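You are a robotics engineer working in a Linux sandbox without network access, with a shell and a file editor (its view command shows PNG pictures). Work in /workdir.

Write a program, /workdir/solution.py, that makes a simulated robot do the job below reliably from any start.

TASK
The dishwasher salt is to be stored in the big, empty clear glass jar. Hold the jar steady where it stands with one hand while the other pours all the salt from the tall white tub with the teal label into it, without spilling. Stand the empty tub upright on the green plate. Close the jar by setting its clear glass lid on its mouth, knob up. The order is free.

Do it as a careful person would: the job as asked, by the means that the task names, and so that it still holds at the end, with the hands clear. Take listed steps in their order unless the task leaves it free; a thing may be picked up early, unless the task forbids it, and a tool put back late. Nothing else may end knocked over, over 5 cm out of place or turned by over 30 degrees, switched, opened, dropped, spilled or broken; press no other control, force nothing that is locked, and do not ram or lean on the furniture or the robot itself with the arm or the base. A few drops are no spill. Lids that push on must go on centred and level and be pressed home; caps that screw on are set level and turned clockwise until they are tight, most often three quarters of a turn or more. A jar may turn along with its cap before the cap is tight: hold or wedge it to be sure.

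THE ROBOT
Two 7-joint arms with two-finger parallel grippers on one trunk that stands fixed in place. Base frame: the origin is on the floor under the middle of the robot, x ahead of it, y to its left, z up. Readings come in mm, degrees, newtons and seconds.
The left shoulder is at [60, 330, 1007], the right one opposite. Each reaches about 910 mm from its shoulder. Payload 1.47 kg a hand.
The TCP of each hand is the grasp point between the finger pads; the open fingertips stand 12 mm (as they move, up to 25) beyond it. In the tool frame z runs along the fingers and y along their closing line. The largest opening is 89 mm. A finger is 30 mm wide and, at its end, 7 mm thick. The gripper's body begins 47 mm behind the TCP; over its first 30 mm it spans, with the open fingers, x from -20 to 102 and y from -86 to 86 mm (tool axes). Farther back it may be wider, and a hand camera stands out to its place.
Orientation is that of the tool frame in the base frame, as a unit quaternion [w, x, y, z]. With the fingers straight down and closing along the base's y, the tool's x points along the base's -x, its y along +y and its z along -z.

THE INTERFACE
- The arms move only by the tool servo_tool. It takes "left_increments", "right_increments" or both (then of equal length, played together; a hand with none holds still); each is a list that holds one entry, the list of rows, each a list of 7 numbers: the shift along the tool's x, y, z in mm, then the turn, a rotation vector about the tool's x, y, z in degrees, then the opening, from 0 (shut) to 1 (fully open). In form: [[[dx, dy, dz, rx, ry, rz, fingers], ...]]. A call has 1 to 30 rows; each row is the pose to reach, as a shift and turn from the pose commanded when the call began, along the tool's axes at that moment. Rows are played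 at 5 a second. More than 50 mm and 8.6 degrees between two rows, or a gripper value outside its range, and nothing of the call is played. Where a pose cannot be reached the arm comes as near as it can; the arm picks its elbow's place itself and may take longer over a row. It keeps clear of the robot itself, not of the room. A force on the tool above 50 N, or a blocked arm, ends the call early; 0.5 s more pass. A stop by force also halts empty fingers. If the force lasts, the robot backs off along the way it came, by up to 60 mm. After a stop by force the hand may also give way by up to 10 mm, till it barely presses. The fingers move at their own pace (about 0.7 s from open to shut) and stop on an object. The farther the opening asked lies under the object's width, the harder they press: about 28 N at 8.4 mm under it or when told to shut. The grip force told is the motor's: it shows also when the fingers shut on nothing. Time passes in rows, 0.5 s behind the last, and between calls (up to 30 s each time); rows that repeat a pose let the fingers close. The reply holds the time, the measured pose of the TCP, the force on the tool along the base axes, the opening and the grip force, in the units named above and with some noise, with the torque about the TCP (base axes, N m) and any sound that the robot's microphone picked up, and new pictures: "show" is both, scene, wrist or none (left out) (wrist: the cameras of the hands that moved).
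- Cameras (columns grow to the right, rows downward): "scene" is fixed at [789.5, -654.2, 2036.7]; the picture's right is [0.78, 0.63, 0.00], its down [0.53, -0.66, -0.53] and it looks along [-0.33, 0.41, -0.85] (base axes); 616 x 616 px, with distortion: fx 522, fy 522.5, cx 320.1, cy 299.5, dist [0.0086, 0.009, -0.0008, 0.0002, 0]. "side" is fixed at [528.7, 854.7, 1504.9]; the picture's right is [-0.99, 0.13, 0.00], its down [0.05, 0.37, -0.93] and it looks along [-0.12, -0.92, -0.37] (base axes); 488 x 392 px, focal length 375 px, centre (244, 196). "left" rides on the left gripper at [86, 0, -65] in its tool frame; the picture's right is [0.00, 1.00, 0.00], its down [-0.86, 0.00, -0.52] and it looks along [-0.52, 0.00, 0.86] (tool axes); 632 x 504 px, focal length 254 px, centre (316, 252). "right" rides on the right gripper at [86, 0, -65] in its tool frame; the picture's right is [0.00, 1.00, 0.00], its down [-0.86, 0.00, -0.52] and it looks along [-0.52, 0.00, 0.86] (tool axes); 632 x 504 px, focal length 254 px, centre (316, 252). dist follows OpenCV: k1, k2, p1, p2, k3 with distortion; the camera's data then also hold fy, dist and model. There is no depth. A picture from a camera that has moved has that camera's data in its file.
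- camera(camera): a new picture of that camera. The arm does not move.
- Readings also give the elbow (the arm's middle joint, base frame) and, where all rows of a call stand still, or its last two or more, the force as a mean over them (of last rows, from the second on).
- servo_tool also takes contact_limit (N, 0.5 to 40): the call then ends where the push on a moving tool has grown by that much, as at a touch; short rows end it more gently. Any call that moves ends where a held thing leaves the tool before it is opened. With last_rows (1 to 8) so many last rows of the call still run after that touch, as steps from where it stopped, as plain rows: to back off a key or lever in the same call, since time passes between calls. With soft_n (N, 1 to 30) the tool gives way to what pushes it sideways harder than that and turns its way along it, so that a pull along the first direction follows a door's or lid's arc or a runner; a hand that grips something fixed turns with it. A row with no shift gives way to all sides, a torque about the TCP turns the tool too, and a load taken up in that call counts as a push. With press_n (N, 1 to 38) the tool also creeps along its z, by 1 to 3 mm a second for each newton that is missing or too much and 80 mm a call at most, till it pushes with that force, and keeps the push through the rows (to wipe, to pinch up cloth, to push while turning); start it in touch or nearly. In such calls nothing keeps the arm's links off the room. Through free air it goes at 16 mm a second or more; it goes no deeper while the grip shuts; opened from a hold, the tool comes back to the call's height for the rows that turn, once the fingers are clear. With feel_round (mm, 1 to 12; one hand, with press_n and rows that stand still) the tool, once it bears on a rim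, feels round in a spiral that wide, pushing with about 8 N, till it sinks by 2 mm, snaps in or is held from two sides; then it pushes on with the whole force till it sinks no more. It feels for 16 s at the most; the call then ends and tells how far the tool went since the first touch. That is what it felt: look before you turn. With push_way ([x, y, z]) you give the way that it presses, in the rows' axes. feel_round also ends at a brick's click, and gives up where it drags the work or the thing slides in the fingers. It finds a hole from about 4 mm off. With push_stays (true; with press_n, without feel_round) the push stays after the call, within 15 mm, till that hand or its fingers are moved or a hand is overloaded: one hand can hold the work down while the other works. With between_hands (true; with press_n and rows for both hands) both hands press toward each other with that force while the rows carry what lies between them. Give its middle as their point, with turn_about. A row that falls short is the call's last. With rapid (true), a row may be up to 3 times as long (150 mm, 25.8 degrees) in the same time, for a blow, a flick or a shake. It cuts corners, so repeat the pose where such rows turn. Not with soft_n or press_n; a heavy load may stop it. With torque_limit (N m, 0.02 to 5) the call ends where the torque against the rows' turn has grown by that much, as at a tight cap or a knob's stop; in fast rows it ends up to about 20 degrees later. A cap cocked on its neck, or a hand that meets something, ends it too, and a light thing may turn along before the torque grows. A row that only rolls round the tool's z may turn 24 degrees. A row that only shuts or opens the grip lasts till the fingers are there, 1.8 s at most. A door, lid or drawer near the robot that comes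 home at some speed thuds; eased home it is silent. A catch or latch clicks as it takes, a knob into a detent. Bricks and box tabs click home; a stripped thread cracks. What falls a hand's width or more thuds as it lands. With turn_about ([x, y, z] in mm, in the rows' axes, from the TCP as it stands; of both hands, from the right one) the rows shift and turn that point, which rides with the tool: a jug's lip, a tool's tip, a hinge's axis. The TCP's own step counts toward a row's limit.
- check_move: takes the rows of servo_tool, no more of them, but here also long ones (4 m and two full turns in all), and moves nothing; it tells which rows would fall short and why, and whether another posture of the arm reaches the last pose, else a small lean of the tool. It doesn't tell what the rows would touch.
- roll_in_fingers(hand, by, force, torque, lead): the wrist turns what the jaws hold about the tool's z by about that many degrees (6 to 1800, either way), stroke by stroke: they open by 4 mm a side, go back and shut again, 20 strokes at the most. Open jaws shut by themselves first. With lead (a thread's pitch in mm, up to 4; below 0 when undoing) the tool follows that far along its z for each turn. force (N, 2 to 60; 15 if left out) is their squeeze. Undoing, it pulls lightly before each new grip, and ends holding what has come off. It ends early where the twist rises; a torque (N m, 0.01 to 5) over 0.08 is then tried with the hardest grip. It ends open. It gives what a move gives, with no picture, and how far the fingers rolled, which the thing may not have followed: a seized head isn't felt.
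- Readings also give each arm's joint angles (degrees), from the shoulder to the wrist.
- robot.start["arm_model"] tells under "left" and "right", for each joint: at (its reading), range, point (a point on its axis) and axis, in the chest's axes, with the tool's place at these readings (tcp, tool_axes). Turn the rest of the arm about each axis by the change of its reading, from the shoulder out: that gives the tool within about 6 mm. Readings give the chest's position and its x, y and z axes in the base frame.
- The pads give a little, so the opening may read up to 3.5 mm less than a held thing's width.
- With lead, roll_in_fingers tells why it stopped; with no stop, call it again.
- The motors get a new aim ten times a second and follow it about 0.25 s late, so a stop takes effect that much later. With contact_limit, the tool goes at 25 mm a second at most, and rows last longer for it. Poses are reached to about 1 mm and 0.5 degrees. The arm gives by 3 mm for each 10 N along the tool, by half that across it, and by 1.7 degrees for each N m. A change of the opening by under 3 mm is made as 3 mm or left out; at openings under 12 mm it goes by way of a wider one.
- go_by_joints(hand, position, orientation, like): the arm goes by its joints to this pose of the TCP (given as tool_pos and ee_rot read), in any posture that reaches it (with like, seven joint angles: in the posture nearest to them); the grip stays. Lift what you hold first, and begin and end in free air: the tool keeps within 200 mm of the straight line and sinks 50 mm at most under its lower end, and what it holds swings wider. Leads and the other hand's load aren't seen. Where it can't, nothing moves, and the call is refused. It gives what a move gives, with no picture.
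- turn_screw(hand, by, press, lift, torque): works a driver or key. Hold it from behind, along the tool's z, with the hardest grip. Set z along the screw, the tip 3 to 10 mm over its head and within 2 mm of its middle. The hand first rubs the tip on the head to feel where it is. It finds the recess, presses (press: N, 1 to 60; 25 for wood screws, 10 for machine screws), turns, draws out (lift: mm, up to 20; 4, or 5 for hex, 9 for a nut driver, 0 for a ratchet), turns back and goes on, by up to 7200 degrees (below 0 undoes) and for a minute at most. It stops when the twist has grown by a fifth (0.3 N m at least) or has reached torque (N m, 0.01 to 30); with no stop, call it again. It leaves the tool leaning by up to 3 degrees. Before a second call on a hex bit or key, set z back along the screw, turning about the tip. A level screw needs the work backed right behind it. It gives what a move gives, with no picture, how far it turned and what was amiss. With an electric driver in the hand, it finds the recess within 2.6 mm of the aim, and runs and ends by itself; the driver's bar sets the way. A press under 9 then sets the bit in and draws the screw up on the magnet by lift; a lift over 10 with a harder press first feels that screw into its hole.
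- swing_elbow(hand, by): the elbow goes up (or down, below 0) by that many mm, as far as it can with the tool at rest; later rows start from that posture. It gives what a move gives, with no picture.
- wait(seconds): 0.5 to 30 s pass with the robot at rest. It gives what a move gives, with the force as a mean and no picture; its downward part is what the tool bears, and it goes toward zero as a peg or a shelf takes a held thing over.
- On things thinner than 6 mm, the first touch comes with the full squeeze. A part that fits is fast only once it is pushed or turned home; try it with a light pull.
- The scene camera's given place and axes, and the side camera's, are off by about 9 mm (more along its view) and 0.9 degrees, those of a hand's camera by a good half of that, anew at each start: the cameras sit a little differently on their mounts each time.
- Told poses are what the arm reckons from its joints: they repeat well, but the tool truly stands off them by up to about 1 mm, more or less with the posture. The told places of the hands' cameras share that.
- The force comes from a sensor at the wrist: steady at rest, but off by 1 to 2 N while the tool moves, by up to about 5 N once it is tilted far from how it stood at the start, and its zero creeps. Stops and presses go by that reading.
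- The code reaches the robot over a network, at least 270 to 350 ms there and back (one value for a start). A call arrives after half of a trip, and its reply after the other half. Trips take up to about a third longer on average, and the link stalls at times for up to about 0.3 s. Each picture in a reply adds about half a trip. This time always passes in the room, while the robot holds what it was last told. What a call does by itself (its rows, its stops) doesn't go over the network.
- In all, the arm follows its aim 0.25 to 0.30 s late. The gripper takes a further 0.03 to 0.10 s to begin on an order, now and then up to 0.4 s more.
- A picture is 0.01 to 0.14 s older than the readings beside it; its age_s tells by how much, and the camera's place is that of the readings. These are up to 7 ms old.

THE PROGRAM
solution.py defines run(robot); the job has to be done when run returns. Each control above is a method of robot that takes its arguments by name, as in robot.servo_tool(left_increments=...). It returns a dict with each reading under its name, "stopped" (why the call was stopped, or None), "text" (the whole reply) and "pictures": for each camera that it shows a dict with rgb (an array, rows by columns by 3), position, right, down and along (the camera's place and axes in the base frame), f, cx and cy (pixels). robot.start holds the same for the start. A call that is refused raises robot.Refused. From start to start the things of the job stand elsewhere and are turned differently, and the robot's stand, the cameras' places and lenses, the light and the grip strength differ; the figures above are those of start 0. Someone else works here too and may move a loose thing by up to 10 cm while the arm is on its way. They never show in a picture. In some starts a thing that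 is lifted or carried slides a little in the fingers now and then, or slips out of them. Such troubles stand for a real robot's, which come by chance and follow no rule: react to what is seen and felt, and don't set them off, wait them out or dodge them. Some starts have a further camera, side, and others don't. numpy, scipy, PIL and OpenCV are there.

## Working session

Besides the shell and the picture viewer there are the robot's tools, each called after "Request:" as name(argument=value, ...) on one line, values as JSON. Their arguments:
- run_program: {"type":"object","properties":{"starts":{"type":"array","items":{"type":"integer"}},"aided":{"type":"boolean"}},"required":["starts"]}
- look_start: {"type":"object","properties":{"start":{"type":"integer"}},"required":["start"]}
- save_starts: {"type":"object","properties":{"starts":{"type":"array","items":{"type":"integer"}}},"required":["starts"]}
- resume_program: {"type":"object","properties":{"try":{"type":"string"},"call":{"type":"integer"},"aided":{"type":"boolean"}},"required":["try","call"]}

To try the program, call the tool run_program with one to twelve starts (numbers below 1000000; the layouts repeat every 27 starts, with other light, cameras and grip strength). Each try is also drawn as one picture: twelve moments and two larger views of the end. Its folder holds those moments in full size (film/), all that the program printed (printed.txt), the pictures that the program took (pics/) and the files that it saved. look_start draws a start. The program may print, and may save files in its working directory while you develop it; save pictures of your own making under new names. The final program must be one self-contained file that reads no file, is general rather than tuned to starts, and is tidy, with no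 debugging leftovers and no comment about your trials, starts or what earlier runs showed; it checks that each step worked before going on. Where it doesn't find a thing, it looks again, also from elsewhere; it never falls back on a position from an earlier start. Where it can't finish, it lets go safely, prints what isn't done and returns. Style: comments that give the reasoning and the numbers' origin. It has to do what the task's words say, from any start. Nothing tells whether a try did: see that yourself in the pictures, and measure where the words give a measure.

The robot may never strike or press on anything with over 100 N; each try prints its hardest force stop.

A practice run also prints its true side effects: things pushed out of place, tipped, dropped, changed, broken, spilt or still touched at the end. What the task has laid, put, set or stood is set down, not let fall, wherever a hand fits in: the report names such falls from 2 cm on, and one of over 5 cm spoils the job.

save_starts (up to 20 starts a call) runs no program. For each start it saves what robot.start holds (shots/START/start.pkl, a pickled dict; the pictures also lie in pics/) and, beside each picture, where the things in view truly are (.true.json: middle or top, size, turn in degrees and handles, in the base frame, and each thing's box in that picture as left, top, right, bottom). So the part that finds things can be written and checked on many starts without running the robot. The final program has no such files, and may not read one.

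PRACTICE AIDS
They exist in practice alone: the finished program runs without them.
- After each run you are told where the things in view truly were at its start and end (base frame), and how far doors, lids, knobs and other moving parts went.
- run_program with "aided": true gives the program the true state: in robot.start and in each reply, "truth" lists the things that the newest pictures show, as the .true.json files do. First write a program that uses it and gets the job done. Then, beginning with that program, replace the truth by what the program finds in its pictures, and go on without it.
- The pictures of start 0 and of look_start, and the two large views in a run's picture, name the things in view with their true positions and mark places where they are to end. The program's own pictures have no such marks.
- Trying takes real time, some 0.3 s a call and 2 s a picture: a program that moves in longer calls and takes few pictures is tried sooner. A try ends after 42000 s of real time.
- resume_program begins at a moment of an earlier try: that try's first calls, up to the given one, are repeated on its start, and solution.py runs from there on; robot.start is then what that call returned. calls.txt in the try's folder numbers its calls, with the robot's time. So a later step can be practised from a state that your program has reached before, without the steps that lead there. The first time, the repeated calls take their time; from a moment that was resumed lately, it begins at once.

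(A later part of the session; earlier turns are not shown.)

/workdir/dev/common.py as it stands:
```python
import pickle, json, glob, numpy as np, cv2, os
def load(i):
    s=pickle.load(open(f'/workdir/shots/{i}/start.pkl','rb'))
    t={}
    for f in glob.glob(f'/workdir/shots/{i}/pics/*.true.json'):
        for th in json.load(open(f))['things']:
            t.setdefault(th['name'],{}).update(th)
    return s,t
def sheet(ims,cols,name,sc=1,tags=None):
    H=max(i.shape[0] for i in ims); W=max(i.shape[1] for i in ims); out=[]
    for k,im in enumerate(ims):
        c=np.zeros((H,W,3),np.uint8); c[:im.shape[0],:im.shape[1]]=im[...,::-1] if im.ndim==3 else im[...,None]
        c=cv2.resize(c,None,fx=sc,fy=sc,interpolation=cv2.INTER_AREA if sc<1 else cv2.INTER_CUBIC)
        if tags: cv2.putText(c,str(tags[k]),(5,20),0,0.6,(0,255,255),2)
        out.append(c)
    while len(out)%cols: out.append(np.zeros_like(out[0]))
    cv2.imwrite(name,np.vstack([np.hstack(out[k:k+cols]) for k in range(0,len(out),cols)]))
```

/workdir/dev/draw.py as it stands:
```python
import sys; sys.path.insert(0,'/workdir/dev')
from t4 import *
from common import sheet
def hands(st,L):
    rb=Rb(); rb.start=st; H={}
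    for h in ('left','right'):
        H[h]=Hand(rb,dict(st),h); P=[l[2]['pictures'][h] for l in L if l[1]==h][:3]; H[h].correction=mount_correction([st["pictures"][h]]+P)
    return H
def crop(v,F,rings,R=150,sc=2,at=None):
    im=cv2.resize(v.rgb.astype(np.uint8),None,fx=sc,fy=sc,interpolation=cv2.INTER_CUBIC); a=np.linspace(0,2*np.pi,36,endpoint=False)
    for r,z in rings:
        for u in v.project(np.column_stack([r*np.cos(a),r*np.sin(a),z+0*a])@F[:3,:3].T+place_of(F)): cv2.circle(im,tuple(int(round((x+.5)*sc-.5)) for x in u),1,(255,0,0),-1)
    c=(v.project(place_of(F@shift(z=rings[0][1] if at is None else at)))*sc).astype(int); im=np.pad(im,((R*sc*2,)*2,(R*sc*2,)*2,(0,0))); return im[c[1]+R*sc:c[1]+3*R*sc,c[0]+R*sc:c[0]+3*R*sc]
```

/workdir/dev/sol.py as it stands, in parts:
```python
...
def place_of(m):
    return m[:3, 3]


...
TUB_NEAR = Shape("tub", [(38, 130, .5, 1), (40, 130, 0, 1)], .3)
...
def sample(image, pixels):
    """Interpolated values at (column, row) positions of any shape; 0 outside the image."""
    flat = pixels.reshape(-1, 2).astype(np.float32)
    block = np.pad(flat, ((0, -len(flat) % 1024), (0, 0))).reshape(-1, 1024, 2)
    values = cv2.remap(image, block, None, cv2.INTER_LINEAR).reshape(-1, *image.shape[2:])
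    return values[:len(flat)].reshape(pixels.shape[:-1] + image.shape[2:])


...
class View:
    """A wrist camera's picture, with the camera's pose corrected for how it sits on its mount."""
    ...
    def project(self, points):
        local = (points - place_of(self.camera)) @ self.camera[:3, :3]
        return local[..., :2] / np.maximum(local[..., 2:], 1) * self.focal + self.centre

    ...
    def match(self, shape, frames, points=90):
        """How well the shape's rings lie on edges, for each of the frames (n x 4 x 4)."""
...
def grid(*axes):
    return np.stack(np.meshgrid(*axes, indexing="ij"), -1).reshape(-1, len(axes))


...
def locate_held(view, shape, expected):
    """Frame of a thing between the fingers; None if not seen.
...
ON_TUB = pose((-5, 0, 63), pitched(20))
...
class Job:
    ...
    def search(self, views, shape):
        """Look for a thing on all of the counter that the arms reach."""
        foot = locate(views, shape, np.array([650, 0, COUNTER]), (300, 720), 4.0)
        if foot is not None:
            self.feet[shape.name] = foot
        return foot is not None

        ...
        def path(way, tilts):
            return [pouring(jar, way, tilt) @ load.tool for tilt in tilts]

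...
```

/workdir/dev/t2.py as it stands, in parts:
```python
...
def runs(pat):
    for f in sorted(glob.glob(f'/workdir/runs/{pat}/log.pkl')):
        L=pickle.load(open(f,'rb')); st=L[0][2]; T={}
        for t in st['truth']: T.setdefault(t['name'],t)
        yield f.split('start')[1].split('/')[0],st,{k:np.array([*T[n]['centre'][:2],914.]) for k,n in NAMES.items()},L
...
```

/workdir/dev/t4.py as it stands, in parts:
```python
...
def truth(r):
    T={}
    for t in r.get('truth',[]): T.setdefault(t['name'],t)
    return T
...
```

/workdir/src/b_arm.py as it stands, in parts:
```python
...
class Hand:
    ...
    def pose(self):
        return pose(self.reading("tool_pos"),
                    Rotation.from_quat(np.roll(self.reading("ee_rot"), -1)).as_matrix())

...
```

Request:
run_program(starts=[21,17,10,1,3,4,6,7,8,9,11,12], aided=true)

```text
start 21: the program ran to its end; ended at 178 s after 97 calls; force stops 0; side effects: none; picture: runs/014_start21/film.png
truly, at the start (base frame, mm): glass jar middle [561.0, 10.0, 1024.0], turned 23.0 degrees; softener salt tub middle [467.0, -192.0, 979.0], turned -16.0 degrees; side plate middle [515.0, -512.0, 924.0], turned -151.0 degrees; glass jar lid middle [565.0, 248.0, 948.0], turned 145.0 degrees; dish cloth middle [652.0, 482.0, 927.0], its own corners [[572.0, 519.0, 915.0], [585.0, 460.0, 916.0], [719.0, 380.0, 915.0], [728.0, 589.0, 915.0]], 53% lying open
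truly, at the end (base frame, mm): glass jar middle [561.0, 10.0, 1024.0], turned 23.0 degrees; softener salt tub middle [512.0, -512.0, 985.0], turned -69.0 degrees; side plate middle [515.0, -512.0, 924.0], turned -151.0 degrees; glass jar lid middle [565.0, 248.0, 948.0], turned 145.0 degrees; mug middle [755.0, -430.0, 961.0], turned -120.0 degrees; dish cloth middle [652.0, 482.0, 927.0], its own corners [[572.0, 519.0, 915.0], [585.0, 460.0, 916.0], [719.0, 380.0, 915.0], [728.0, 589.0, 915.0]], 53% lying open
truly, parts that move: utensil drawer slides from 0 (shut) to 420 (open) mm: 0 at the start, 0 to 0 on the way, 0 at the end
stand_tub: the right hand did not get where it should: out of reach
stand_tub: the right hand did not get where it should: out of reach
stand_tub: the right hand did not get where it should: out of reach
stand_tub: the right hand did not get where it should: out of reach
close_jar: the right hand did not get where it should: out of reach
close_jar: the right hand did not get where it should: out of reach
close_jar: the right hand did not get where it should: out of reach
close_jar: the right hand did not get where it should: out of reach
park: the right hand did not get where it should: out of

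start 17: the program ran to its end; ended at 193 s after 101 calls; force stops 0; side effects: none; picture: runs/014_start17/film.png
truly, at the start (base frame, mm): glass jar middle [495.0, 52.0, 1024.0], turned 125.0 degrees; softener salt tub middle [457.0, -140.0, 979.0], turned 168.0 degrees; side plate middle [516.0, -365.0, 924.0], turned -108.0 degrees; glass jar lid middle [504.0, 284.0, 948.0], turned -76.0 degrees
truly, at the end (base frame, mm): glass jar middle [495.0, 53.0, 1024.0], turned 125.0 degrees; softener salt tub middle [514.0, -365.0, 985.0], turned 124.0 degrees; side plate middle [516.0, -365.0, 924.0], turned -108.0 degrees; glass jar lid middle [496.0, 54.0, 1156.0], turned -101.0 degrees; mug middle [755.0, -380.0, 961.0], turned -120.0 degrees
truly, parts that move: utensil drawer slides from 0 (shut) to 420 (open) mm: 0 at the start, 0 to 0 on the way, 0 at the end
lid height -0.4
Done.

start 10: the program ran to its end; ended at 188 s after 101 calls; force stops 0; side effects: none; picture: runs/014_start10/film.png
truly, at the start (base frame, mm): glass jar middle [510.0, 71.0, 1024.0], turned -86.0 degrees; softener salt tub middle [491.0, -203.0, 979.0], turned -77.0 degrees; side plate middle [517.0, -474.0, 924.0], turned -65.0 degrees; glass jar lid middle [566.0, 272.0, 948.0], turned 173.0 degrees
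truly, at the end (base frame, mm): glass jar middle [510.0, 71.0, 1024.0], turned -86.0 degrees; softener salt tub middle [514.0, -476.0, 985.0], turned -127.0 degrees; side plate middle [517.0, -474.0, 924.0], turned -65.0 degrees; glass jar lid middle [511.0, 72.0, 1156.0], turned 150.0 degrees; dish cloth middle [652.0, 482.0, 927.0], its own corners [[572.0, 519.0, 915.0], [585.0, 460.0, 916.0], [719.0, 380.0, 915.0], [728.0, 589.0, 915.0]], 53% lying open; mug middle [755.0, -430.0, 961.0], turned -120.0 degrees
truly, parts that move: utensil drawer slides from 0 (shut) to 420 (open) mm: 0 at the start, 0 to 0 on the way, 0 at the end; towel drawer slides from 0 (shut) to 420 (open) mm: 0 at the start, 0 to 0 on the way, 0 at the end
lid height 0.7
Done.

start 1: the program ran to its end; ended at 188 s after 100 calls; force stops 0; side effects: none; picture: runs/014_start1/film.png
truly, at the start (base frame, mm): glass jar middle [517.0, 73.0, 1024.0], turned 90.0 degrees; softener salt tub middle [564.0, -127.0, 979.0], turned 178.0 degrees; side plate middle [514.0, -368.0, 924.0], turned -9.0 degrees; glass jar lid middle [600.0, 328.0, 948.0], turned 160.0 degrees
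truly, at the end (base frame, mm): glass jar middle [517.0, 73.0, 1024.0], turned 90.0 degrees; softener salt tub middle [512.0, -368.0, 985.0], turned 155.0 degrees; side plate middle [514.0, -368.0, 924.0], turned -9.0 degrees; glass jar lid middle [517.0, 73.0, 1156.0], turned 131.0 degrees; mug middle [755.0, -380.0, 961.0], turned -120.0 degrees
truly, parts that move: utensil drawer slides from 0 (shut) to 420 (open) mm: 0 at the start, 0 to 0 on the way, 0 at the end; towel drawer slides from 0 (shut) to 420 (open) mm: 0 at the start, 0 to 0 on the way, 0 at the end
lid height -0.2
Done.

start 3: the program ran to its end; ended at 188 s after 100 calls; force stops 0; side effects: none; picture: runs/014_start3/film.png
truly, at the start (base frame, mm): glass jar middle [553.0, 85.0, 1024.0], turned 73.0 degrees; softener salt tub middle [572.0, -94.0, 979.0], turned -167.0 degrees; side plate middle [499.0, -384.0, 924.0], turned -86.0 degrees; glass jar lid middle [526.0, 323.0, 948.0], turned -89.0 degrees
truly, at the end (base frame, mm): glass jar middle [554.0, 85.0, 1024.0], turned 73.0 degrees; softener salt tub middle [499.0, -384.0, 985.0], turned -168.0 degrees; side plate middle [499.0, -384.0, 924.0], turned -86.0 degrees; glass jar lid middle [554.0, 85.0, 1156.0], turned -118.0 degrees; mug middle [755.0, -380.0, 961.0], turned -120.0 degrees
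truly, parts that move: utensil drawer slides from 0 (shut) to 420 (open) mm: 0 at the start, 0 to 0 on the way, 0 at the end
lid height -0.2
Done.

start 4: the program ran to its end; ended at 398 s after 191 calls; force stops 0; side effects: none; picture: runs/014_start4/film.png
truly, at the start (base frame, mm): glass jar middle [573.0, 124.0, 1024.0], turned -122.0 degrees; softener salt tub middle [495.0, -69.0, 979.0], turned 0.0 degrees; side plate middle [583.0, -317.0, 924.0], turned -98.0 degrees; glass jar lid middle [554.0, 368.0, 948.0], turned 152.0 degrees
truly, at the end (base frame, mm): glass jar middle [575.0, 123.0, 1024.0], turned -119.0 degrees; softener salt tub middle [580.0, -318.0, 985.0], turned -30.0 degrees; side plate middle [583.0, -317.0, 924.0], turned -98.0 degrees; glass jar lid middle [577.0, 123.0, 1156.0], turned 118.0 degrees; mug middle [805.0, -330.0, 961.0], turned -120.0 degrees
truly, parts that move: utensil drawer slides from 0 (shut) to 420 (open) mm: 0 at the start, 0 to 0 on the way, 0 at the end; towel drawer slides from 0 (shut) to 420 (open) mm: 0 at the start, 0 to 0 on the way, 0 at the end
pour: salt is left in the tub
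lid height 0.5
Done.

start 6: the program ran to its end; ended at 189 s after 103 calls; force stops 0; side effects: none; picture: runs/014_start6/film.png
truly, at the start (base frame, mm): glass jar middle [591.0, 82.0, 1024.0], turned 6.0 degrees; softener salt tub middle [631.0, -106.0, 979.0], turned 82.0 degrees; side plate middle [587.0, -462.0, 924.0], turned -109.0 degrees; glass jar lid middle [599.0, 293.0, 948.0], turned 110.0 degrees
truly, at the end (base frame, mm): glass jar middle [592.0, 81.0, 1024.0], turned 8.0 degrees; softener salt tub middle [583.0, -463.0, 985.0], turned 62.0 degrees; side plate middle [587.0, -462.0, 924.0], turned -109.0 degrees; glass jar lid middle [594.0, 80.0, 1156.0], turned 83.0 degrees; mug middle [805.0, -330.0, 961.0], turned -120.0 degrees
truly, parts that move: utensil drawer slides from 0 (shut) to 420 (open) mm: 0 at the start, 0 to 0 on the way, 0 at the end
lid height 1.4
Done.

start 7: the program ran to its end; ended at 188 s after 99 calls; force stops 0; side effects: none; picture: runs/014_start7/film.png
truly, at the start (base frame, mm): glass jar middle [609.0, -3.0, 1024.0], turned 86.0 degrees; softener salt tub middle [575.0, -268.0, 979.0], turned 160.0 degrees; side plate middle [574.0, -483.0, 924.0], turned 43.0 degrees; glass jar lid middle [585.0, 277.0, 948.0], turned -66.0 degrees; dish cloth middle [702.0, 482.0, 927.0], its own corners [[622.0, 519.0, 915.0], [635.0, 460.0, 916.0], [769.0, 380.0, 915.0], [778.0, 589.0, 915.0]], 53% lying open
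truly, at the end (base frame, mm): glass jar middle [610.0, -4.0, 1024.0], turned 88.0 degrees; softener salt tub middle [569.0, -482.0, 985.0], turned 123.0 degrees; side plate middle [574.0, -483.0, 924.0], turned 43.0 degrees; glass jar lid middle [610.0, -4.0, 1156.0], turned -91.0 degrees
truly, parts that move: utensil drawer slides from 0 (shut) to 420 (open) mm: 0 at the start, 0 to 0 on the way, 0 at the end; towel drawer slides from 0 (shut) to 420 (open) mm: 0 at the start, 0 to 0 on the way, 0 at the end
lid height -0.7
Done.

start 8: the program ran to its end; ended at 204 s after 114 calls; force stops 0; side effects: none; picture: runs/014_start8/film.png
truly, at the start (base frame, mm): glass jar middle [676.0, 84.0, 1024.0], turned 169.0 degrees; softener salt tub middle [664.0, -109.0, 979.0], turned 136.0 degrees; side plate middle [656.0, -434.0, 924.0], turned -1.0 degrees; glass jar lid middle [601.0, 299.0, 948.0], turned -171.0 degrees
truly, at the end (base frame, mm): glass jar middle [676.0, 84.0, 1024.0], turned 170.0 degrees; softener salt tub middle [654.0, -433.0, 985.0], turned 106.0 degrees; side plate middle [656.0, -434.0, 924.0], turned -1.0 degrees; glass jar lid middle [675.0, 84.0, 1156.0], turned 163.0 degrees
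truly, parts that move: utensil drawer slides from 0 (shut) to 420 (open) mm: 0 at the start, 0 to 0 on the way, 0 at the end; towel drawer slides from 0 (shut) to 420 (open) mm: 0 at the start, 0 to 0 on the way, 0 at the end
lid height -1.1
Done.

start 9: the program ran to its end; ended at 189 s after 99 calls; force stops 0; side effects: none; picture: runs/014_start9/film.png
truly, at the start (base frame, mm): glass jar middle [588.0, 48.0, 1024.0], turned 21.0 degrees; softener salt tub middle [672.0, -136.0, 979.0], turned -148.0 degrees; side plate middle [600.0, -515.0, 924.0], turned -10.0 degrees; glass jar lid middle [582.0, 293.0, 948.0], turned -9.0 degrees
truly, at the end (base frame, mm): glass jar middle [588.0, 48.0, 1024.0], turned 21.0 degrees; softener salt tub middle [598.0, -514.0, 985.0], turned 176.0 degrees; side plate middle [600.0, -515.0, 924.0], turned -10.0 degrees; glass jar lid middle [588.0, 47.0, 1156.0], turned -36.0 degrees
truly, parts that move: utensil drawer slides from 0 (shut) to 420 (open) mm: 0 at the start, 0 to 0 on the way, 0 at the end
lid height -0.3
Done.

start 11: the program ran to its end; ended at 212 s after 109 calls; force stops 0; side effects: none; picture: runs/014_start11/film.png
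truly, at the start (base frame, mm): glass jar middle [656.0, 69.0, 1024.0], turned -95.0 degrees; softener salt tub middle [590.0, -134.0, 979.0], turned 4.0 degrees; side plate middle [661.0, -378.0, 924.0], turned 2.0 degrees; glass jar lid middle [604.0, 278.0, 948.0], turned 177.0 degrees
truly, at the end (base frame, mm): glass jar middle [657.0, 69.0, 1024.0], turned -94.0 degrees; softener salt tub middle [660.0, -377.0, 985.0], turned -30.0 degrees; side plate middle [661.0, -378.0, 924.0], turned 2.0 degrees; glass jar lid middle [658.0, 70.0, 1156.0], turned 164.0 degrees
truly, parts that move: utensil drawer slides from 0 (shut) to 420 (open) mm: 0 at the start, 0 to 0 on the way, 0 at the end; towel drawer slides from 0 (shut) to 420 (open) mm: 0 at the start, 0 to 0 on the way, 0 at the end
lid height -0.0
Done.

start 12: the program ran to its end; ended at 197 s after 111 calls; force stops 0; side effects: none; picture: runs/014_start12/film.png
truly, at the start (base frame, mm): glass jar middle [663.0, 61.0, 1024.0], turned -81.0 degrees; softener salt tub middle [674.0, -156.0, 979.0], turned 172.0 degrees; side plate middle [620.0, -359.0, 924.0], turned 78.0 degrees; glass jar lid middle [656.0, 272.0, 948.0], turned 125.0 degrees
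truly, at the end (base frame, mm): glass jar middle [663.0, 61.0, 1024.0], turned -81.0 degrees; softener salt tub middle [619.0, -358.0, 985.0], turned 154.0 degrees; side plate middle [620.0, -359.0, 924.0], turned 78.0 degrees; glass jar lid middle [663.0, 61.0, 1156.0], turned 101.0 degrees
truly, parts that move: utensil drawer slides from 0 (shut) to 420 (open) mm: 0 at the start, 0 to 0 on the way, 0 at the end; towel drawer slides from 0 (shut) to 420 (open) mm: 0 at the start, 0 to 0 on the way, 0 at the end
lid height 0.4
Done.
```

```bash
cd /workdir; grep -E "stand_tub" runs/014_start21/out.txt | head -24 | cut -c1-260; echo; grep -E "watch<pour|salt|fit" runs/014_start4/out.txt | grep -A1 -E "watch<pour|salt" | grep -v "^--" | cut -c1-120 | paste - - | head -30
cat > dev/t6.py <<'E'
import sys; sys.path.insert(0,'/workdir/dev')
from draw import *
def grains(v,tub,p=99):
    spots = grid(*[np.arange(-27, 28.0)] * 2, [5.0]); spots = spots[np.hypot(spots[:, 0], spots[:, 1]) < 27] @ tub[:3, :3].T + place_of(tub)
    image = np.log(v.grey + 20); g = cv2.GaussianBlur(image, (0, 0), 2) - cv2.GaussianBlur(image, (0, 0), 6)
    return np.percentile(sample(g, v.project(spots)), p)
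ims=[]
for i,st,T,L in runs('014_start4'):
    H=hands(st,L); ks=[k for k,l in enumerate(L) if 'watch<pour' in l[0]]
    for k in ks[3::4]:
        tag,h,r,n=L[k]; v=View(r['pictures'][h],H[h].correction); F=locate_held(v,TUB_NEAR,v.tool@np.linalg.inv(ON_TUB)); print(k,grains(v,F)); ims.append(crop(v,F,[(27,5)],R=60,sc=3))
cv2.imwrite('/workdir/v/a.png',np.hstack(ims)[...,::-1])
E
python dev/t6.py
```

```text
60 check_move can_follow<choose<stand_tub<attempt every row is in reach
61 servo_tool right 125.5 [505.8, -512.1, 1035.5] F [0.1, 0.3, 0.1] w 73.5 26.6 q [-135, 60, 96, 146, -80, 0, 13] play<move<stand_tub<attempt 
62 camera left 23 picture<look<stand_tub<attempt
63 servo_tool right 127.5 [507.8, -511.2, 1035.9] F [0.1, 0.4, -0.1] w 73.5 26.0 q [-135, 59, 96, 146, -81, 0, 14] play<move<lower<stand_tub<attempt 
64 camera right 24 picture<look<watch<lower<stand_tub<attempt
65 servo_tool right 129.6 [508.2, -512.5, 1031.3] F [0.3, 0.4, -0.2] w 73.5 26.3 q [-134, 59, 95, 146, -81, 0, 14] play<move<lower<stand_tub<attempt 
66 servo_tool right 134.4 [508.8, -511.9, 999.3] F [0.0, 0.3, 1.0] w 73.5 26.0 q [-129, 39, 83, 147, -76, -22, 13] play<feel<lower<stand_tub<attempt stopped in row 20 (right hand): the force on the tool changed by as much as was asked; the commanded pose now l
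67 servo_tool right 135.9 [508.7, -512.0, 999.2] F [0.0, 0.0, 0.9] w 73.5 26.2 q [-129, 39, 83, 147, -76, -22, 13] play<feel<lower<stand_tub<attempt stopped in row 3 (right hand): the force on the tool changed by as much as was asked; the commanded pose now li
68 servo_tool right 137.8 [508.7, -512.0, 999.2] F [0.0, 0.1, 0.3] w 88.7 0.0 q [-129, 39, 83, 147, -76, -22, 13] play<fingers<let_go<stand_tub<attempt 
69 servo_tool right 139.9 [453.7, -520.5, 1022.3] F [0.2, 0.5, 0.3] w 88.7 0.0 q [-147, 30, 91, 145, -101, -33, 40] play<move<let_go<stand_tub<attempt 
70 servo_tool right 142.8 [454.5, -519.3, 1223.5] F [0.2, 0.4, 0.2] w 88.7 0.0 q [-163, 25, 124, 108, -138, -46, 108] play<move<rise<let_go<stand_tub<attempt 
71 camera right 25 picture<look<track<stand_tub<attempt
72 camera right 26 picture<look<stand_tub<attempt
73 servo_tool right 146.6 [514.1, -322.6, 1283.0] F [0.1, 0.4, 0.2] w 88.7 0.1 q [-164, -22, 142, 34, -157, -94, 172] play<move<stand_tub<attempt 
74 servo_tool right 147.8 [513.4, -319.9, 1283.5] F [0.1, 0.4, 0.1] w 88.7 0.0 q [-164, -22, 142, 34, -157, -94, 172] play<move<stand_tub<attempt 
stand_tub: the right hand did not get where it should: out of reach
stand_tub: the right hand did not get where it should: out of reach
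stand_tub: the right hand did not get where it should: out of reach
stand_tub: the right hand did not get where it should: out of reach

48 camera right 19 picture<look<watch<pour<attempt	     fit [ 0.   0.  -0.1 -0.2] 0.82
50 camera right 20 picture<look<watch<pour<attempt	     fit [0. 0. 0. 0.] 0.85
52 camera right 21 picture<look<watch<pour<attempt	     fit [0.  0.  0.1 0.2] 0.85
56 camera right 22 picture<look<watch<pour<attempt	     fit [ 0.1  0.  -0.1 -0.2] 0.82
57 camera right 23 picture<look<watch<pour<attempt	     fit [0. 0. 0. 0.] 0.82
59 camera right 24 picture<look<watch<pour<attempt	     fit [-0.1  0.   0.   0. ] 0.86
61 camera right 25 picture<look<watch<pour<attempt	     fit [0.  0.  0.1 0.2] 0.83
65 camera right 26 picture<look<watch<pour<attempt	     fit [ 0.  -0.1 -0.1 -0.2] 0.83
66 camera right 27 picture<look<watch<pour<attempt	     fit [0. 0. 0. 0.] 0.83
68 camera right 28 picture<look<watch<pour<attempt	     fit [0.  0.  0.1 0.2] 0.86
70 camera right 29 picture<look<watch<pour<attempt	     fit [ 0.   0.1 -0.1 -0.2] 0.83
74 camera right 30 picture<look<watch<pour<attempt	     fit [ 0.  -0.1  0.   0. ] 0.82
pour: salt is left in the tub	     fit [ 1.4 -1.8] 0.63
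118 camera right 43 picture<look<watch<pour<attempt	     fit [0. 0. 0. 0.] 0.82
120 camera right 44 picture<look<watch<pour<attempt	     fit [-0.1  0.   0.   0. ] 0.84
122 camera right 45 picture<look<watch<pour<attempt	     fit [0. 0. 0. 0.] 0.83
126 camera right 46 picture<look<watch<pour<attempt	     fit [0.1 0.  0.  0.2] 0.82
127 camera right 47 picture<look<watch<pour<attempt	     fit [0. 0. 0. 0.] 0.82
129 camera right 48 picture<look<watch<pour<attempt	     fit [-0.1  0.   0.  -0.2] 0.86
131 camera right 49 picture<look<watch<pour<attempt	     fit [0. 0. 0. 0.] 0.83
135 camera right 50 picture<look<watch<pour<attempt	     fit [0.1 0.  0.  0.2] 0.8
136 camera right 51 picture<look<watch<pour<attempt	     fit [0. 0. 0. 0.] 0.8
138 camera right 52 picture<look<watch<pour<attempt	     fit [-0.1  0.   0.  -0.2] 0.86
140 camera right 53 picture<look<watch<pour<attempt	     fit [0. 0. 0. 0.] 0.83
144 camera right 54 picture<look<watch<pour<attempt	     fit [0.1 0.  0.  0. ] 0.82
22 0.1402301
26 0.1384302
30 0.14205065
46 0.12784241
50 0.12260022
54 0.115410656
```

View /workdir/v/a.png

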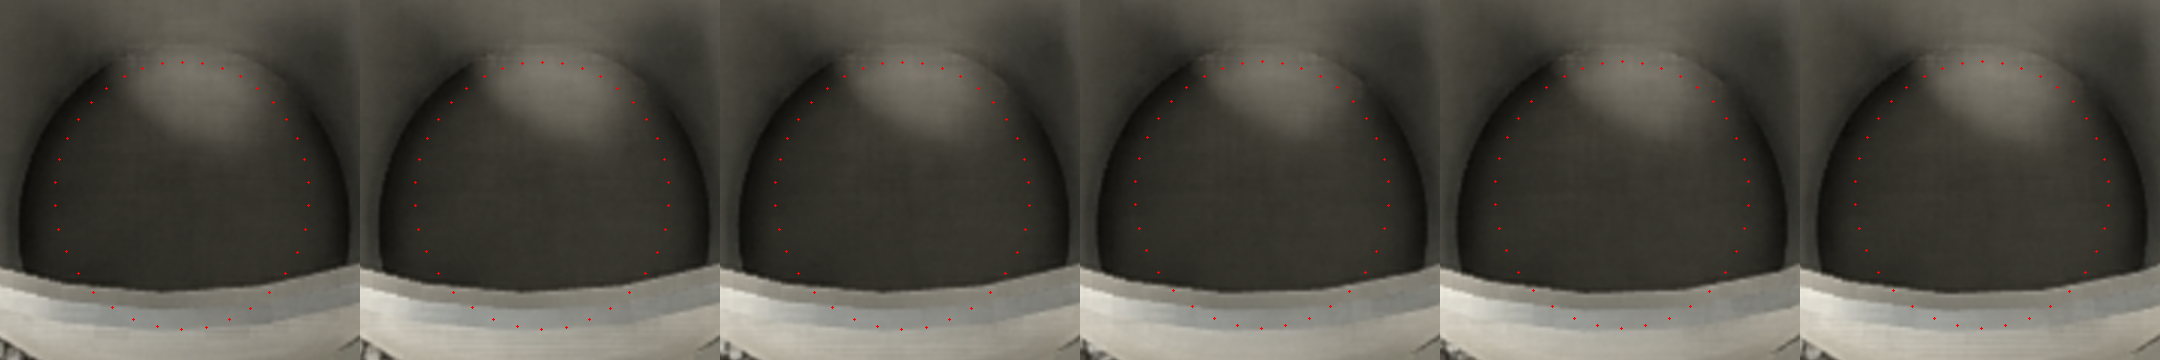

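```bash
cd /workdir; cat > dev/t7.py <<'E'
import re,glob,sys,numpy as np
for f in sorted(glob.glob(f'/workdir/runs/{sys.argv[1]}/out.txt'),key=lambda f:int(f.split('start')[1].split('/')[0])):
    P={}
    for l in open(f):
        m=re.search(r'servo_tool (right|left) .* q (\[.*?\]) (\S+)',l)
        if m:
            t=m.group(3); ph=m.group(1)[0]+('T' if 'take' in t else 'S' if 'stand_tub' in t else 'P' if 'move<pour' in t else 'o')
            P.setdefault(ph,[]).append(eval(m.group(2)))
    s=f.split('/')[-2][-7:]
    for ph in ('rT','rP','rS','lT'):
        if ph in P:
            q=np.array(P[ph]); s+=f" | {ph} q1>{q[:,0].min():4} q2<{q[:,1].max():3} q3<{q[:,2].max():3} q4<{q[:,3].max():3} q5>{q[:,4].min():4} q6>{q[:,5].min():3}" if ph!='lT' else f" | lT q4<{q[:,3].max()} q6>{q[:,5].min()}"
    print(s)
E
python dev/t7.py '01[24]*'; grep -c "" runs/014_start8/out.txt; grep -E "fit \[ *-?[0-9]{2,}|None" runs/01[24]*/out.txt | grep -v "fit \[.*[0-9]\{2,\}\.[0-9 ]*\] 0\.[4-9]" | head -20
```

```text
_start0 | rT q1>-108 q2< 77 q3<143 q4<164 q5>-147 q6> 45 | rP q1> -80 q2< 67 q3<143 q4<129 q5>-112 q6> 38 | rS q1>-133 q2< 84 q3<142 q4<164 q5>-142 q6> 38 | lT q4<154 q6>29
_start1 | rT q1> -93 q2<100 q3<128 q4<147 q5>-111 q6> 26 | rP q1> -59 q2< 63 q3<120 q4<118 q5>-109 q6> 40 | rS q1>-138 q2< 99 q3<135 q4<161 q5>-106 q6> 28 | lT q4<136 q6>16
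_start2 | rT q1> -90 q2< 88 q3<126 q4<145 q5>-139 q6> 28 | rP q1> -64 q2< 66 q3<120 q4<118 q5>-114 q6> 38 | rS q1>-137 q2< 88 q3<137 q4<161 q5>-153 q6> 39 | lT q4<141 q6>18
_start3 | rT q1> -88 q2< 87 q3<128 q4<148 q5>-139 q6> 26 | rP q1> -52 q2< 61 q3<112 q4<111 q5>-111 q6> 36 | rS q1>-138 q2<101 q3<140 q4<154 q5> -94 q6> 32 | lT q4<147 q6>23
_start4 | rT q1> -93 q2<100 q3<131 q4<154 q5>-111 q6> 26 | rP q1> -41 q2< 61 q3<108 q4<103 q5>-120 q6> 35 | rS q1>-114 q2< 99 q3<131 q4<149 q5>-109 q6> 30 | lT q4<142 q6>21
_start5 | rT q1> -76 q2< 60 q3<110 q4<126 q5>-146 q6> 29 | rP q1> -48 q2< 53 q3<100 q4<101 q5>-119 q6> 27 | rS q1>-113 q2< 57 q3<132 q4<147 q5>-143 q6> 28 | lT q4<111 q6>23
_start6 | rT q1> -88 q2< 58 q3<128 q4<143 q5>-148 q6> 32 | rP q1> -51 q2< 50 q3<102 q4<105 q5>-114 q6> 23 | rS q1>-127 q2< 82 q3<134 q4<149 q5>-136 q6> 24 | lT q4<136 q6>16
_start7 | rT q1>-114 q2<100 q3<132 q4<152 q5>-110 q6> 28 | rP q1> -60 q2< 68 q3<112 q4<113 q5>-120 q6> 36 | rS q1>-130 q2< 94 q3<132 q4<152 q5>-134 q6> 34 | lT q4<138 q6>16
_start8 | rT q1> -85 q2< 58 q3<122 q4<136 q5>-148 q6> 30 | rP q1> -33 q2< 57 q3< 94 q4< 88 q5>-124 q6> 29 | rS q1>-116 q2< 58 q3<139 q4<141 q5>-144 q6> 30 | lT q4<136 q6>15
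_start9 | rT q1> -87 q2< 59 q3<122 q4<137 q5>-148 q6> 30 | rP q1> -58 q2< 55 q3<106 q4<109 q5>-111 q6> 26 | rS q1>-125 q2< 67 q3<132 q4<149 q5>-143 q6> 29 | lT q4<139 q6>17
start10 | rT q1>-116 q2<103 q3<137 q4<154 q5> -63 q6> 23 | rP q1> -93 q2< 29 q3<149 q4<123 q5>-105 q6>  5 | rS q1>-146 q2< 80 q3<142 q4<158 q5>-105 q6>  8 | lT q4<140 q6>18
start11 | rT q1> -91 q2< 88 q3<128 q4<147 q5>-138 q6> 28 | rP q1> -38 q2< 66 q3<105 q4< 95 q5>-126 q6> 38 | rS q1>-101 q2< 70 q3<131 q4<142 q5>-134 q6> 39 | lT q4<135 q6>15
start12 | rT q1> -88 q2< 59 q3<123 q4<138 q5>-147 q6> 32 | rP q1> -40 q2< 57 q3< 98 q4< 94 q5>-123 q6> 28 | rS q1>-116 q2< 59 q3<134 q4<150 q5>-143 q6> 29 | lT q4<118 q6>26
start17 | rT q1>-109 q2<102 q3<137 q4<156 q5> -62 q6> 23 | rP q1> -99 q2< 39 q3<154 q4<127 q5>-106 q6>  6 | rS q1>-138 q2< 89 q3<137 q4<161 q5>-104 q6> 16 | lT q4<151 q6>25
start18 | rT q1> -89 q2< 60 q3<127 q4<143 q5>-148 q6> 34 | rP q1> -49 q2< 56 q3<102 q4<103 q5>-120 q6> 28 | rS q1>-140 q2< 71 q3<154 q4<169 q5>-144 q6> 28 | lT q4<147 q6>20
start19 | rT q1> -85 q2< 58 q3<126 q4<141 q5>-148 q6> 31 | rP q1> -38 q2< 40 q3<102 q4<101 q5>-119 q6> 25 | rS q1>-129 q2< 78 q3<145 q4<156 q5>-109 q6> 55 | lT q4<139 q6>17
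start21 | rT q1>-119 q2<103 q3<138 q4<158 q5> -61 q6> 22 | rP q1> -95 q2< 36 q3<143 q4<118 q5>-112 q6> 12 | rS q1>-164 q2< 60 q3<142 q4<147 q5>-157 q6>-94
start21 | rT q1>-121 q2<101 q3<146 q4<170 q5> -87 q6> 38
177
runs/012_start0/out.txt:     fit [-159.5    4.6] 0.47
runs/012_start19/out.txt:     locate tub None
runs/012_start19/out.txt:     locate tub None
runs/012_start19/out.txt:     fit [-12.2  -4.4] 0.0
runs/012_start19/out.txt:     locate lid None
runs/012_start19/out.txt:     locate lid None
runs/012_start2/out.txt:     fit [11.8 12.4] 0.05
runs/012_start2/out.txt:     locate lid None
runs/012_start2/out.txt:     fit [13.1 -1.1] 0.04
runs/012_start2/out.txt:     locate lid None
runs/014_start12/out.txt:     fit [-13.1   9.2] 0.04
runs/014_start12/out.txt:     locate lid None
runs/014_start12/out.txt:     locate lid None
runs/014_start12/out.txt:     fit [92.8 -9.6] 0.69
runs/014_start7/out.txt:     fit [-42.5  -2.5] 0.53
runs/014_start8/out.txt:     locate tub None
runs/014_start8/out.txt:     locate tub None
```

```bash
cd /workdir; cat > dev/t8.py <<'E'
import sys; sys.path.insert(0,'/workdir/dev')
from t4 import *
for i,st,T,L in runs(sys.argv[1]):
    last={k:T[k][:2] for k in T}; o=[]
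    for k,(tag,h,r,n) in enumerate(L[1:],1):
        tr=truth(r)
        for key,name in NAMES.items():
            if name in tr:
                t=tr[name]; c=np.array(t['centre'])
                if key=='plate' and np.linalg.norm(c[:2]-last[key])>130: continue
                standing={'jar':1024,'tub':979,'lid':948,'plate':924}[key]
                if abs(c[2]-standing)<2:
                    if np.linalg.norm(c[:2]-last[key])>8: o.append(f"{key} by {(c[:2]-last[key]).round()} at call {n} {tag.split('<')[2:]} hand {np.round(np.array(r[h+'_tool_pos'])-np.r_[last[key],914])}")
                    last[key]=c[:2]
    if o: print(i,*o,sep='\n   ')
E
python dev/t8.py '01[24]*'; grep -B8 -A12 "locate tub None" runs/014_start8/out.txt | cut -c1-170 | head -50
```

```text
19
   lid by [ 77. -34.] at call 93 ['track', 'approach', 'grip', 'take'] hand [-3.  0. 67.]
2
   lid by [54. 14.] at call 75 ['track', 'approach', 'grip', 'take'] hand [ -2.   1. 136.]
12
   lid by [76. -8.] at call 80 ['track', 'approach', 'grip', 'take'] hand [ -4.   1. 136.]
   lid by [18. -2.] at call 85 ['track', 'approach', 'grip', 'take'] hand [-79.   7. 311.]
65 servo_tool right 122.7 [649.3, -432.0, 1017.4] F [0.3, 0.1, 0.0] w 75.1 26.0 q [-97, 55, 95, 130, -138, 37, 92] play<move<lower<stand_tub<attempt 
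66 servo_tool right 127.3 [649.1, -431.8, 984.3] F [0.0, 0.2, 0.6] w 75.1 26.1 q [-95, 58, 91, 131, -144, 39, 94] play<feel<lower<stand_tub<attempt stopped in row 19 (rig
67 servo_tool right 128.7 [649.1, -431.8, 984.3] F [0.0, 0.4, 0.6] w 75.1 25.9 q [-95, 58, 91, 131, -144, 39, 94] play<feel<lower<stand_tub<attempt stopped in row 3 (righ
68 servo_tool right 130.6 [649.1, -431.8, 984.3] F [0.0, 0.3, 0.0] w 88.8 0.0 q [-95, 58, 91, 131, -144, 39, 94] play<fingers<let_go<stand_tub<attempt 
69 servo_tool right 132.6 [594.4, -422.3, 1005.8] F [0.4, 0.0, 0.3] w 88.8 0.0 q [-108, 57, 101, 141, -140, 39, 94] play<move<let_go<stand_tub<attempt 
70 servo_tool right 135.5 [594.6, -421.1, 1224.1] F [0.0, 0.5, -0.1] w 88.8 0.2 q [-116, 50, 126, 125, -92, 38, 60] play<move<rise<let_go<stand_tub<attempt 
71 camera right 25 picture<look<track<stand_tub<attempt
     fit [-1.6  1. ] 0.33
     locate tub None
     fit [-1.6  1. ] 0.33
     locate tub None
72 servo_tool left 138.3 [525.3, 290.2, 1295.4] F [0.3, 0.4, -0.4] w 30.7 0.0 q [50, -18, -32, 87, -17, 81, 16] play<move<look_around<track<stand_tub<attempt 
73 servo_tool right 140.8 [525.1, -289.6, 1295.9] F [0.1, -0.4, 0.0] w 88.8 0.0 q [-94, 30, 131, 85, -38, 90, 28] play<move<look_around<track<stand_tub<attempt 
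74 camera left 26 picture<look<look_around<track<stand_tub<attempt
75 servo_tool left 142.9 [499.3, 199.6, 1224.2] F [0.2, 0.3, -0.3] w 30.7 0.0 q [52, -22, -22, 104, -23, 72, 32] play<move<look_around<track<stand_tub<attempt 
76 camera left 27 picture<look<look_around<track<stand_tub<attempt
77 servo_tool left 145.0 [526.1, 110.0, 1285.0] F [0.3, 0.3, -0.2] w 30.7 0.2 q [53, -3, -20, 77, -16, 83, 32] play<move<look_around<track<stand_tub<attempt 
78 camera left 28 picture<look<look_around<track<stand_tub<attempt
79 servo_tool left 147.8 [524.0, 291.1, 1294.2] F [0.1, 0.4, -0.5] w 30.7 0.1 q [48, -18, -31, 87, -17, 81, 15] play<move<look_around<track<stand_tub<attempt 
80 camera right 29 picture<look<look_around<track<stand_tub<attempt
81 servo_tool right 149.9 [499.5, -199.3, 1223.3] F [-0.1, -0.1, 0.1] w 88.8 0.2 q [-96, 32, 139, 103, -39, 80, 43] play<move<look_around<track<stand_tub<attempt 
82 camera right 30 picture<look<look_around<track<stand_tub<attempt
83 servo_tool right 152.2 [526.1, -110.6, 1286.1] F [-0.1, 0.1, -0.1] w 88.8 0.1 q [-85, 5, 122, 76, -21, 84, 34] play<move<look_around<track<stand_tub<attempt 
```

```bash
cd /workdir; cat > dev/t9.py <<'E'
import re,glob,sys,numpy as np,collections
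S=collections.defaultdict(list)
for f in sorted(glob.glob(f'/workdir/runs/{sys.argv[1]}/out.txt')):
    i=f.split('start')[1].split('/')[0]; cnt=collections.Counter(); key=None
    for l in open(f):
        m=re.match(r'\d+ camera (\w+) \d+ (\S+)',l)
        if m:
            t=m.group(1)[0]+':'+'<'.join(m.group(2).split('<')[2:5]); cnt[t]+=1; key=(t,cnt[t]); sub=0
        m=re.match(r'\s+fit \[(.*)\] (\S+)',l)
        if m and key: sub+=1; S[key+(sub,)].append((float(m.group(2)),i))
for k,v in S.items():
    if len(v)>=int(sys.argv[2]): v.sort(); print(k,len(v),'min',v[:3],'med',v[len(v)//2][0])
E
python dev/t9.py '01[24]*' 10
cat > dev/t10.py <<'E'
import sys; sys.path.insert(0,'/workdir/dev')
from draw import *
ims=[]
for pat in ('014_start8','012_start19','014_start1','014_start7'):
  for i,st,T,L in runs(pat):
    H=hands(st,L); k=[k for k,l in enumerate(L) if 'track<stand_tub' in l[0]][0]
    tag,h,r,n=L[k]; v=View(r['pictures'][h],H[h].correction); c=truth(r)[NAMES['tub']]['centre']; ims.append(crop(v,pose((c[0],c[1],920)),[(37,130)],R=70,sc=3))
cv2.imwrite('/workdir/v/a.png',np.hstack(ims)[...,::-1])
E
python dev/t10.py
```

```text
('r:attempt', 3, 1) 18 min [(0.45, '11'), (0.45, '8'), (0.46, '18')] med 0.5
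('r:attempt', 3, 2) 18 min [(0.64, '0'), (0.65, '21'), (0.66, '21')] med 0.73
('r:attempt', 3, 3) 18 min [(0.78, '3'), (0.79, '0'), (0.79, '10')] med 0.8
('r:attempt', 3, 4) 18 min [(0.47, '19'), (0.48, '3'), (0.53, '4')] med 0.57
('l:track<approach<grip', 1, 1) 18 min [(0.58, '7'), (0.6, '12'), (0.6, '18')] med 0.63
('l:track<approach<grip', 2, 1) 18 min [(0.35, '2'), (0.35, '21'), (0.35, '21')] med 0.4
('l:track<approach<grip', 3, 1) 18 min [(0.26, '2'), (0.26, '21'), (0.27, '21')] med 0.33
('r:track<approach<grip', 1, 1) 18 min [(0.57, '12'), (0.57, '19'), (0.57, '5')] med 0.61
('r:track<approach<grip', 2, 1) 18 min [(0.55, '21'), (0.56, '8'), (0.61, '21')] med 0.66
('r:track<approach<grip', 3, 1) 18 min [(0.5, '2'), (0.55, '5'), (0.56, '21')] med 0.68
('r:track<approach<grip', 4, 1) 18 min [(0.53, '6'), (0.55, '7'), (0.59, '10')] med 0.8
('r:track<approach<grip', 5, 1) 18 min [(0.44, '6'), (0.51, '10'), (0.59, '19')] med 0.7
('r:track<approach<grip', 6, 1) 18 min [(0.45, '1'), (0.47, '6'), (0.52, '10')] med 0.63
('r:watch<take<pour', 1, 1) 17 min [(0.69, '9'), (0.78, '1'), (0.78, '12')] med 0.84
('r:watch<take<pour', 2, 1) 17 min [(0.8, '8'), (0.81, '1'), (0.81, '10')] med 0.84
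('r:watch<take<pour', 3, 1) 17 min [(0.48, '19'), (0.77, '11'), (0.78, '8')] med 0.82
('r:watch<pour<attempt', 1, 1) 17 min [(0.69, '11'), (0.71, '18'), (0.75, '8')] med 0.81
('r:watch<pour<attempt', 2, 1) 17 min [(0.7, '11'), (0.79, '18'), (0.79, '8')] med 0.84
('r:watch<pour<attempt', 3, 1) 17 min [(0.67, '8'), (0.7, '3'), (0.72, '19')] med 0.79
('r:watch<pour<attempt', 4, 1) 17 min [(0.71, '18'), (0.75, '8'), (0.79, '10')] med 0.81
('l:stand_tub<attempt', 1, 1) 17 min [(0.64, '2'), (0.68, '3'), (0.7, '0')] med 0.7
('r:watch<lower<stand_tub', 1, 1) 17 min [(0.76, '19'), (0.78, '1'), (0.78, '17')] med 0.81
('r:track<stand_tub<attempt', 1, 1) 17 min [(0.33, '8'), (0.36, '19'), (0.45, '11')] med 0.66
('r:stand_tub<attempt', 1, 1) 17 min [(0.66, '4'), (0.67, '0'), (0.68, '19')] med 0.74
('l:track<approach<close_jar', 1, 1) 16 min [(0.57, '7'), (0.58, '18'), (0.6, '11')] med 0.65
('l:track<approach<grip', 4, 1) 17 min [(0.63, '4'), (0.65, '21'), (0.69, '2')] med 0.75
('l:track<approach<grip', 5, 1) 17 min [(0.04, '12'), (0.05, '2'), (0.35, '21')] med 0.6
('l:track<approach<grip', 6, 1) 17 min [(0.0, '19'), (0.04, '2'), (0.06, '12')] med 0.61
('l:watch<take<close_jar', 1, 1) 16 min [(0.58, '12'), (0.61, '2'), (0.62, '3')] med 0.67
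('l:watch<take<close_jar', 2, 1) 16 min [(0.57, '12'), (0.58, '4'), (0.59, '7')] med 0.62
('l:watch<take<close_jar', 3, 1) 16 min [(0.44, '3'), (0.45, '2'), (0.45, '4')] med 0.49
('l:watch<close_jar<attempt', 1, 1) 16 min [(0.43, '7'), (0.46, '0'), (0.46, '18')] med 0.49
('l:watch<close_jar<attempt', 1, 2) 16 min [(0.33, '18'), (0.33, '3'), (0.36, '12')] med 0.38
('l:watch<lower<close_jar', 1, 1) 16 min [(0.43, '3'), (0.44, '7'), (0.46, '12')] med 0.49
('l:close_jar<attempt', 1, 1) 16 min [(0.48, '18'), (0.54, '5'), (0.57, '17')] med 0.67
```

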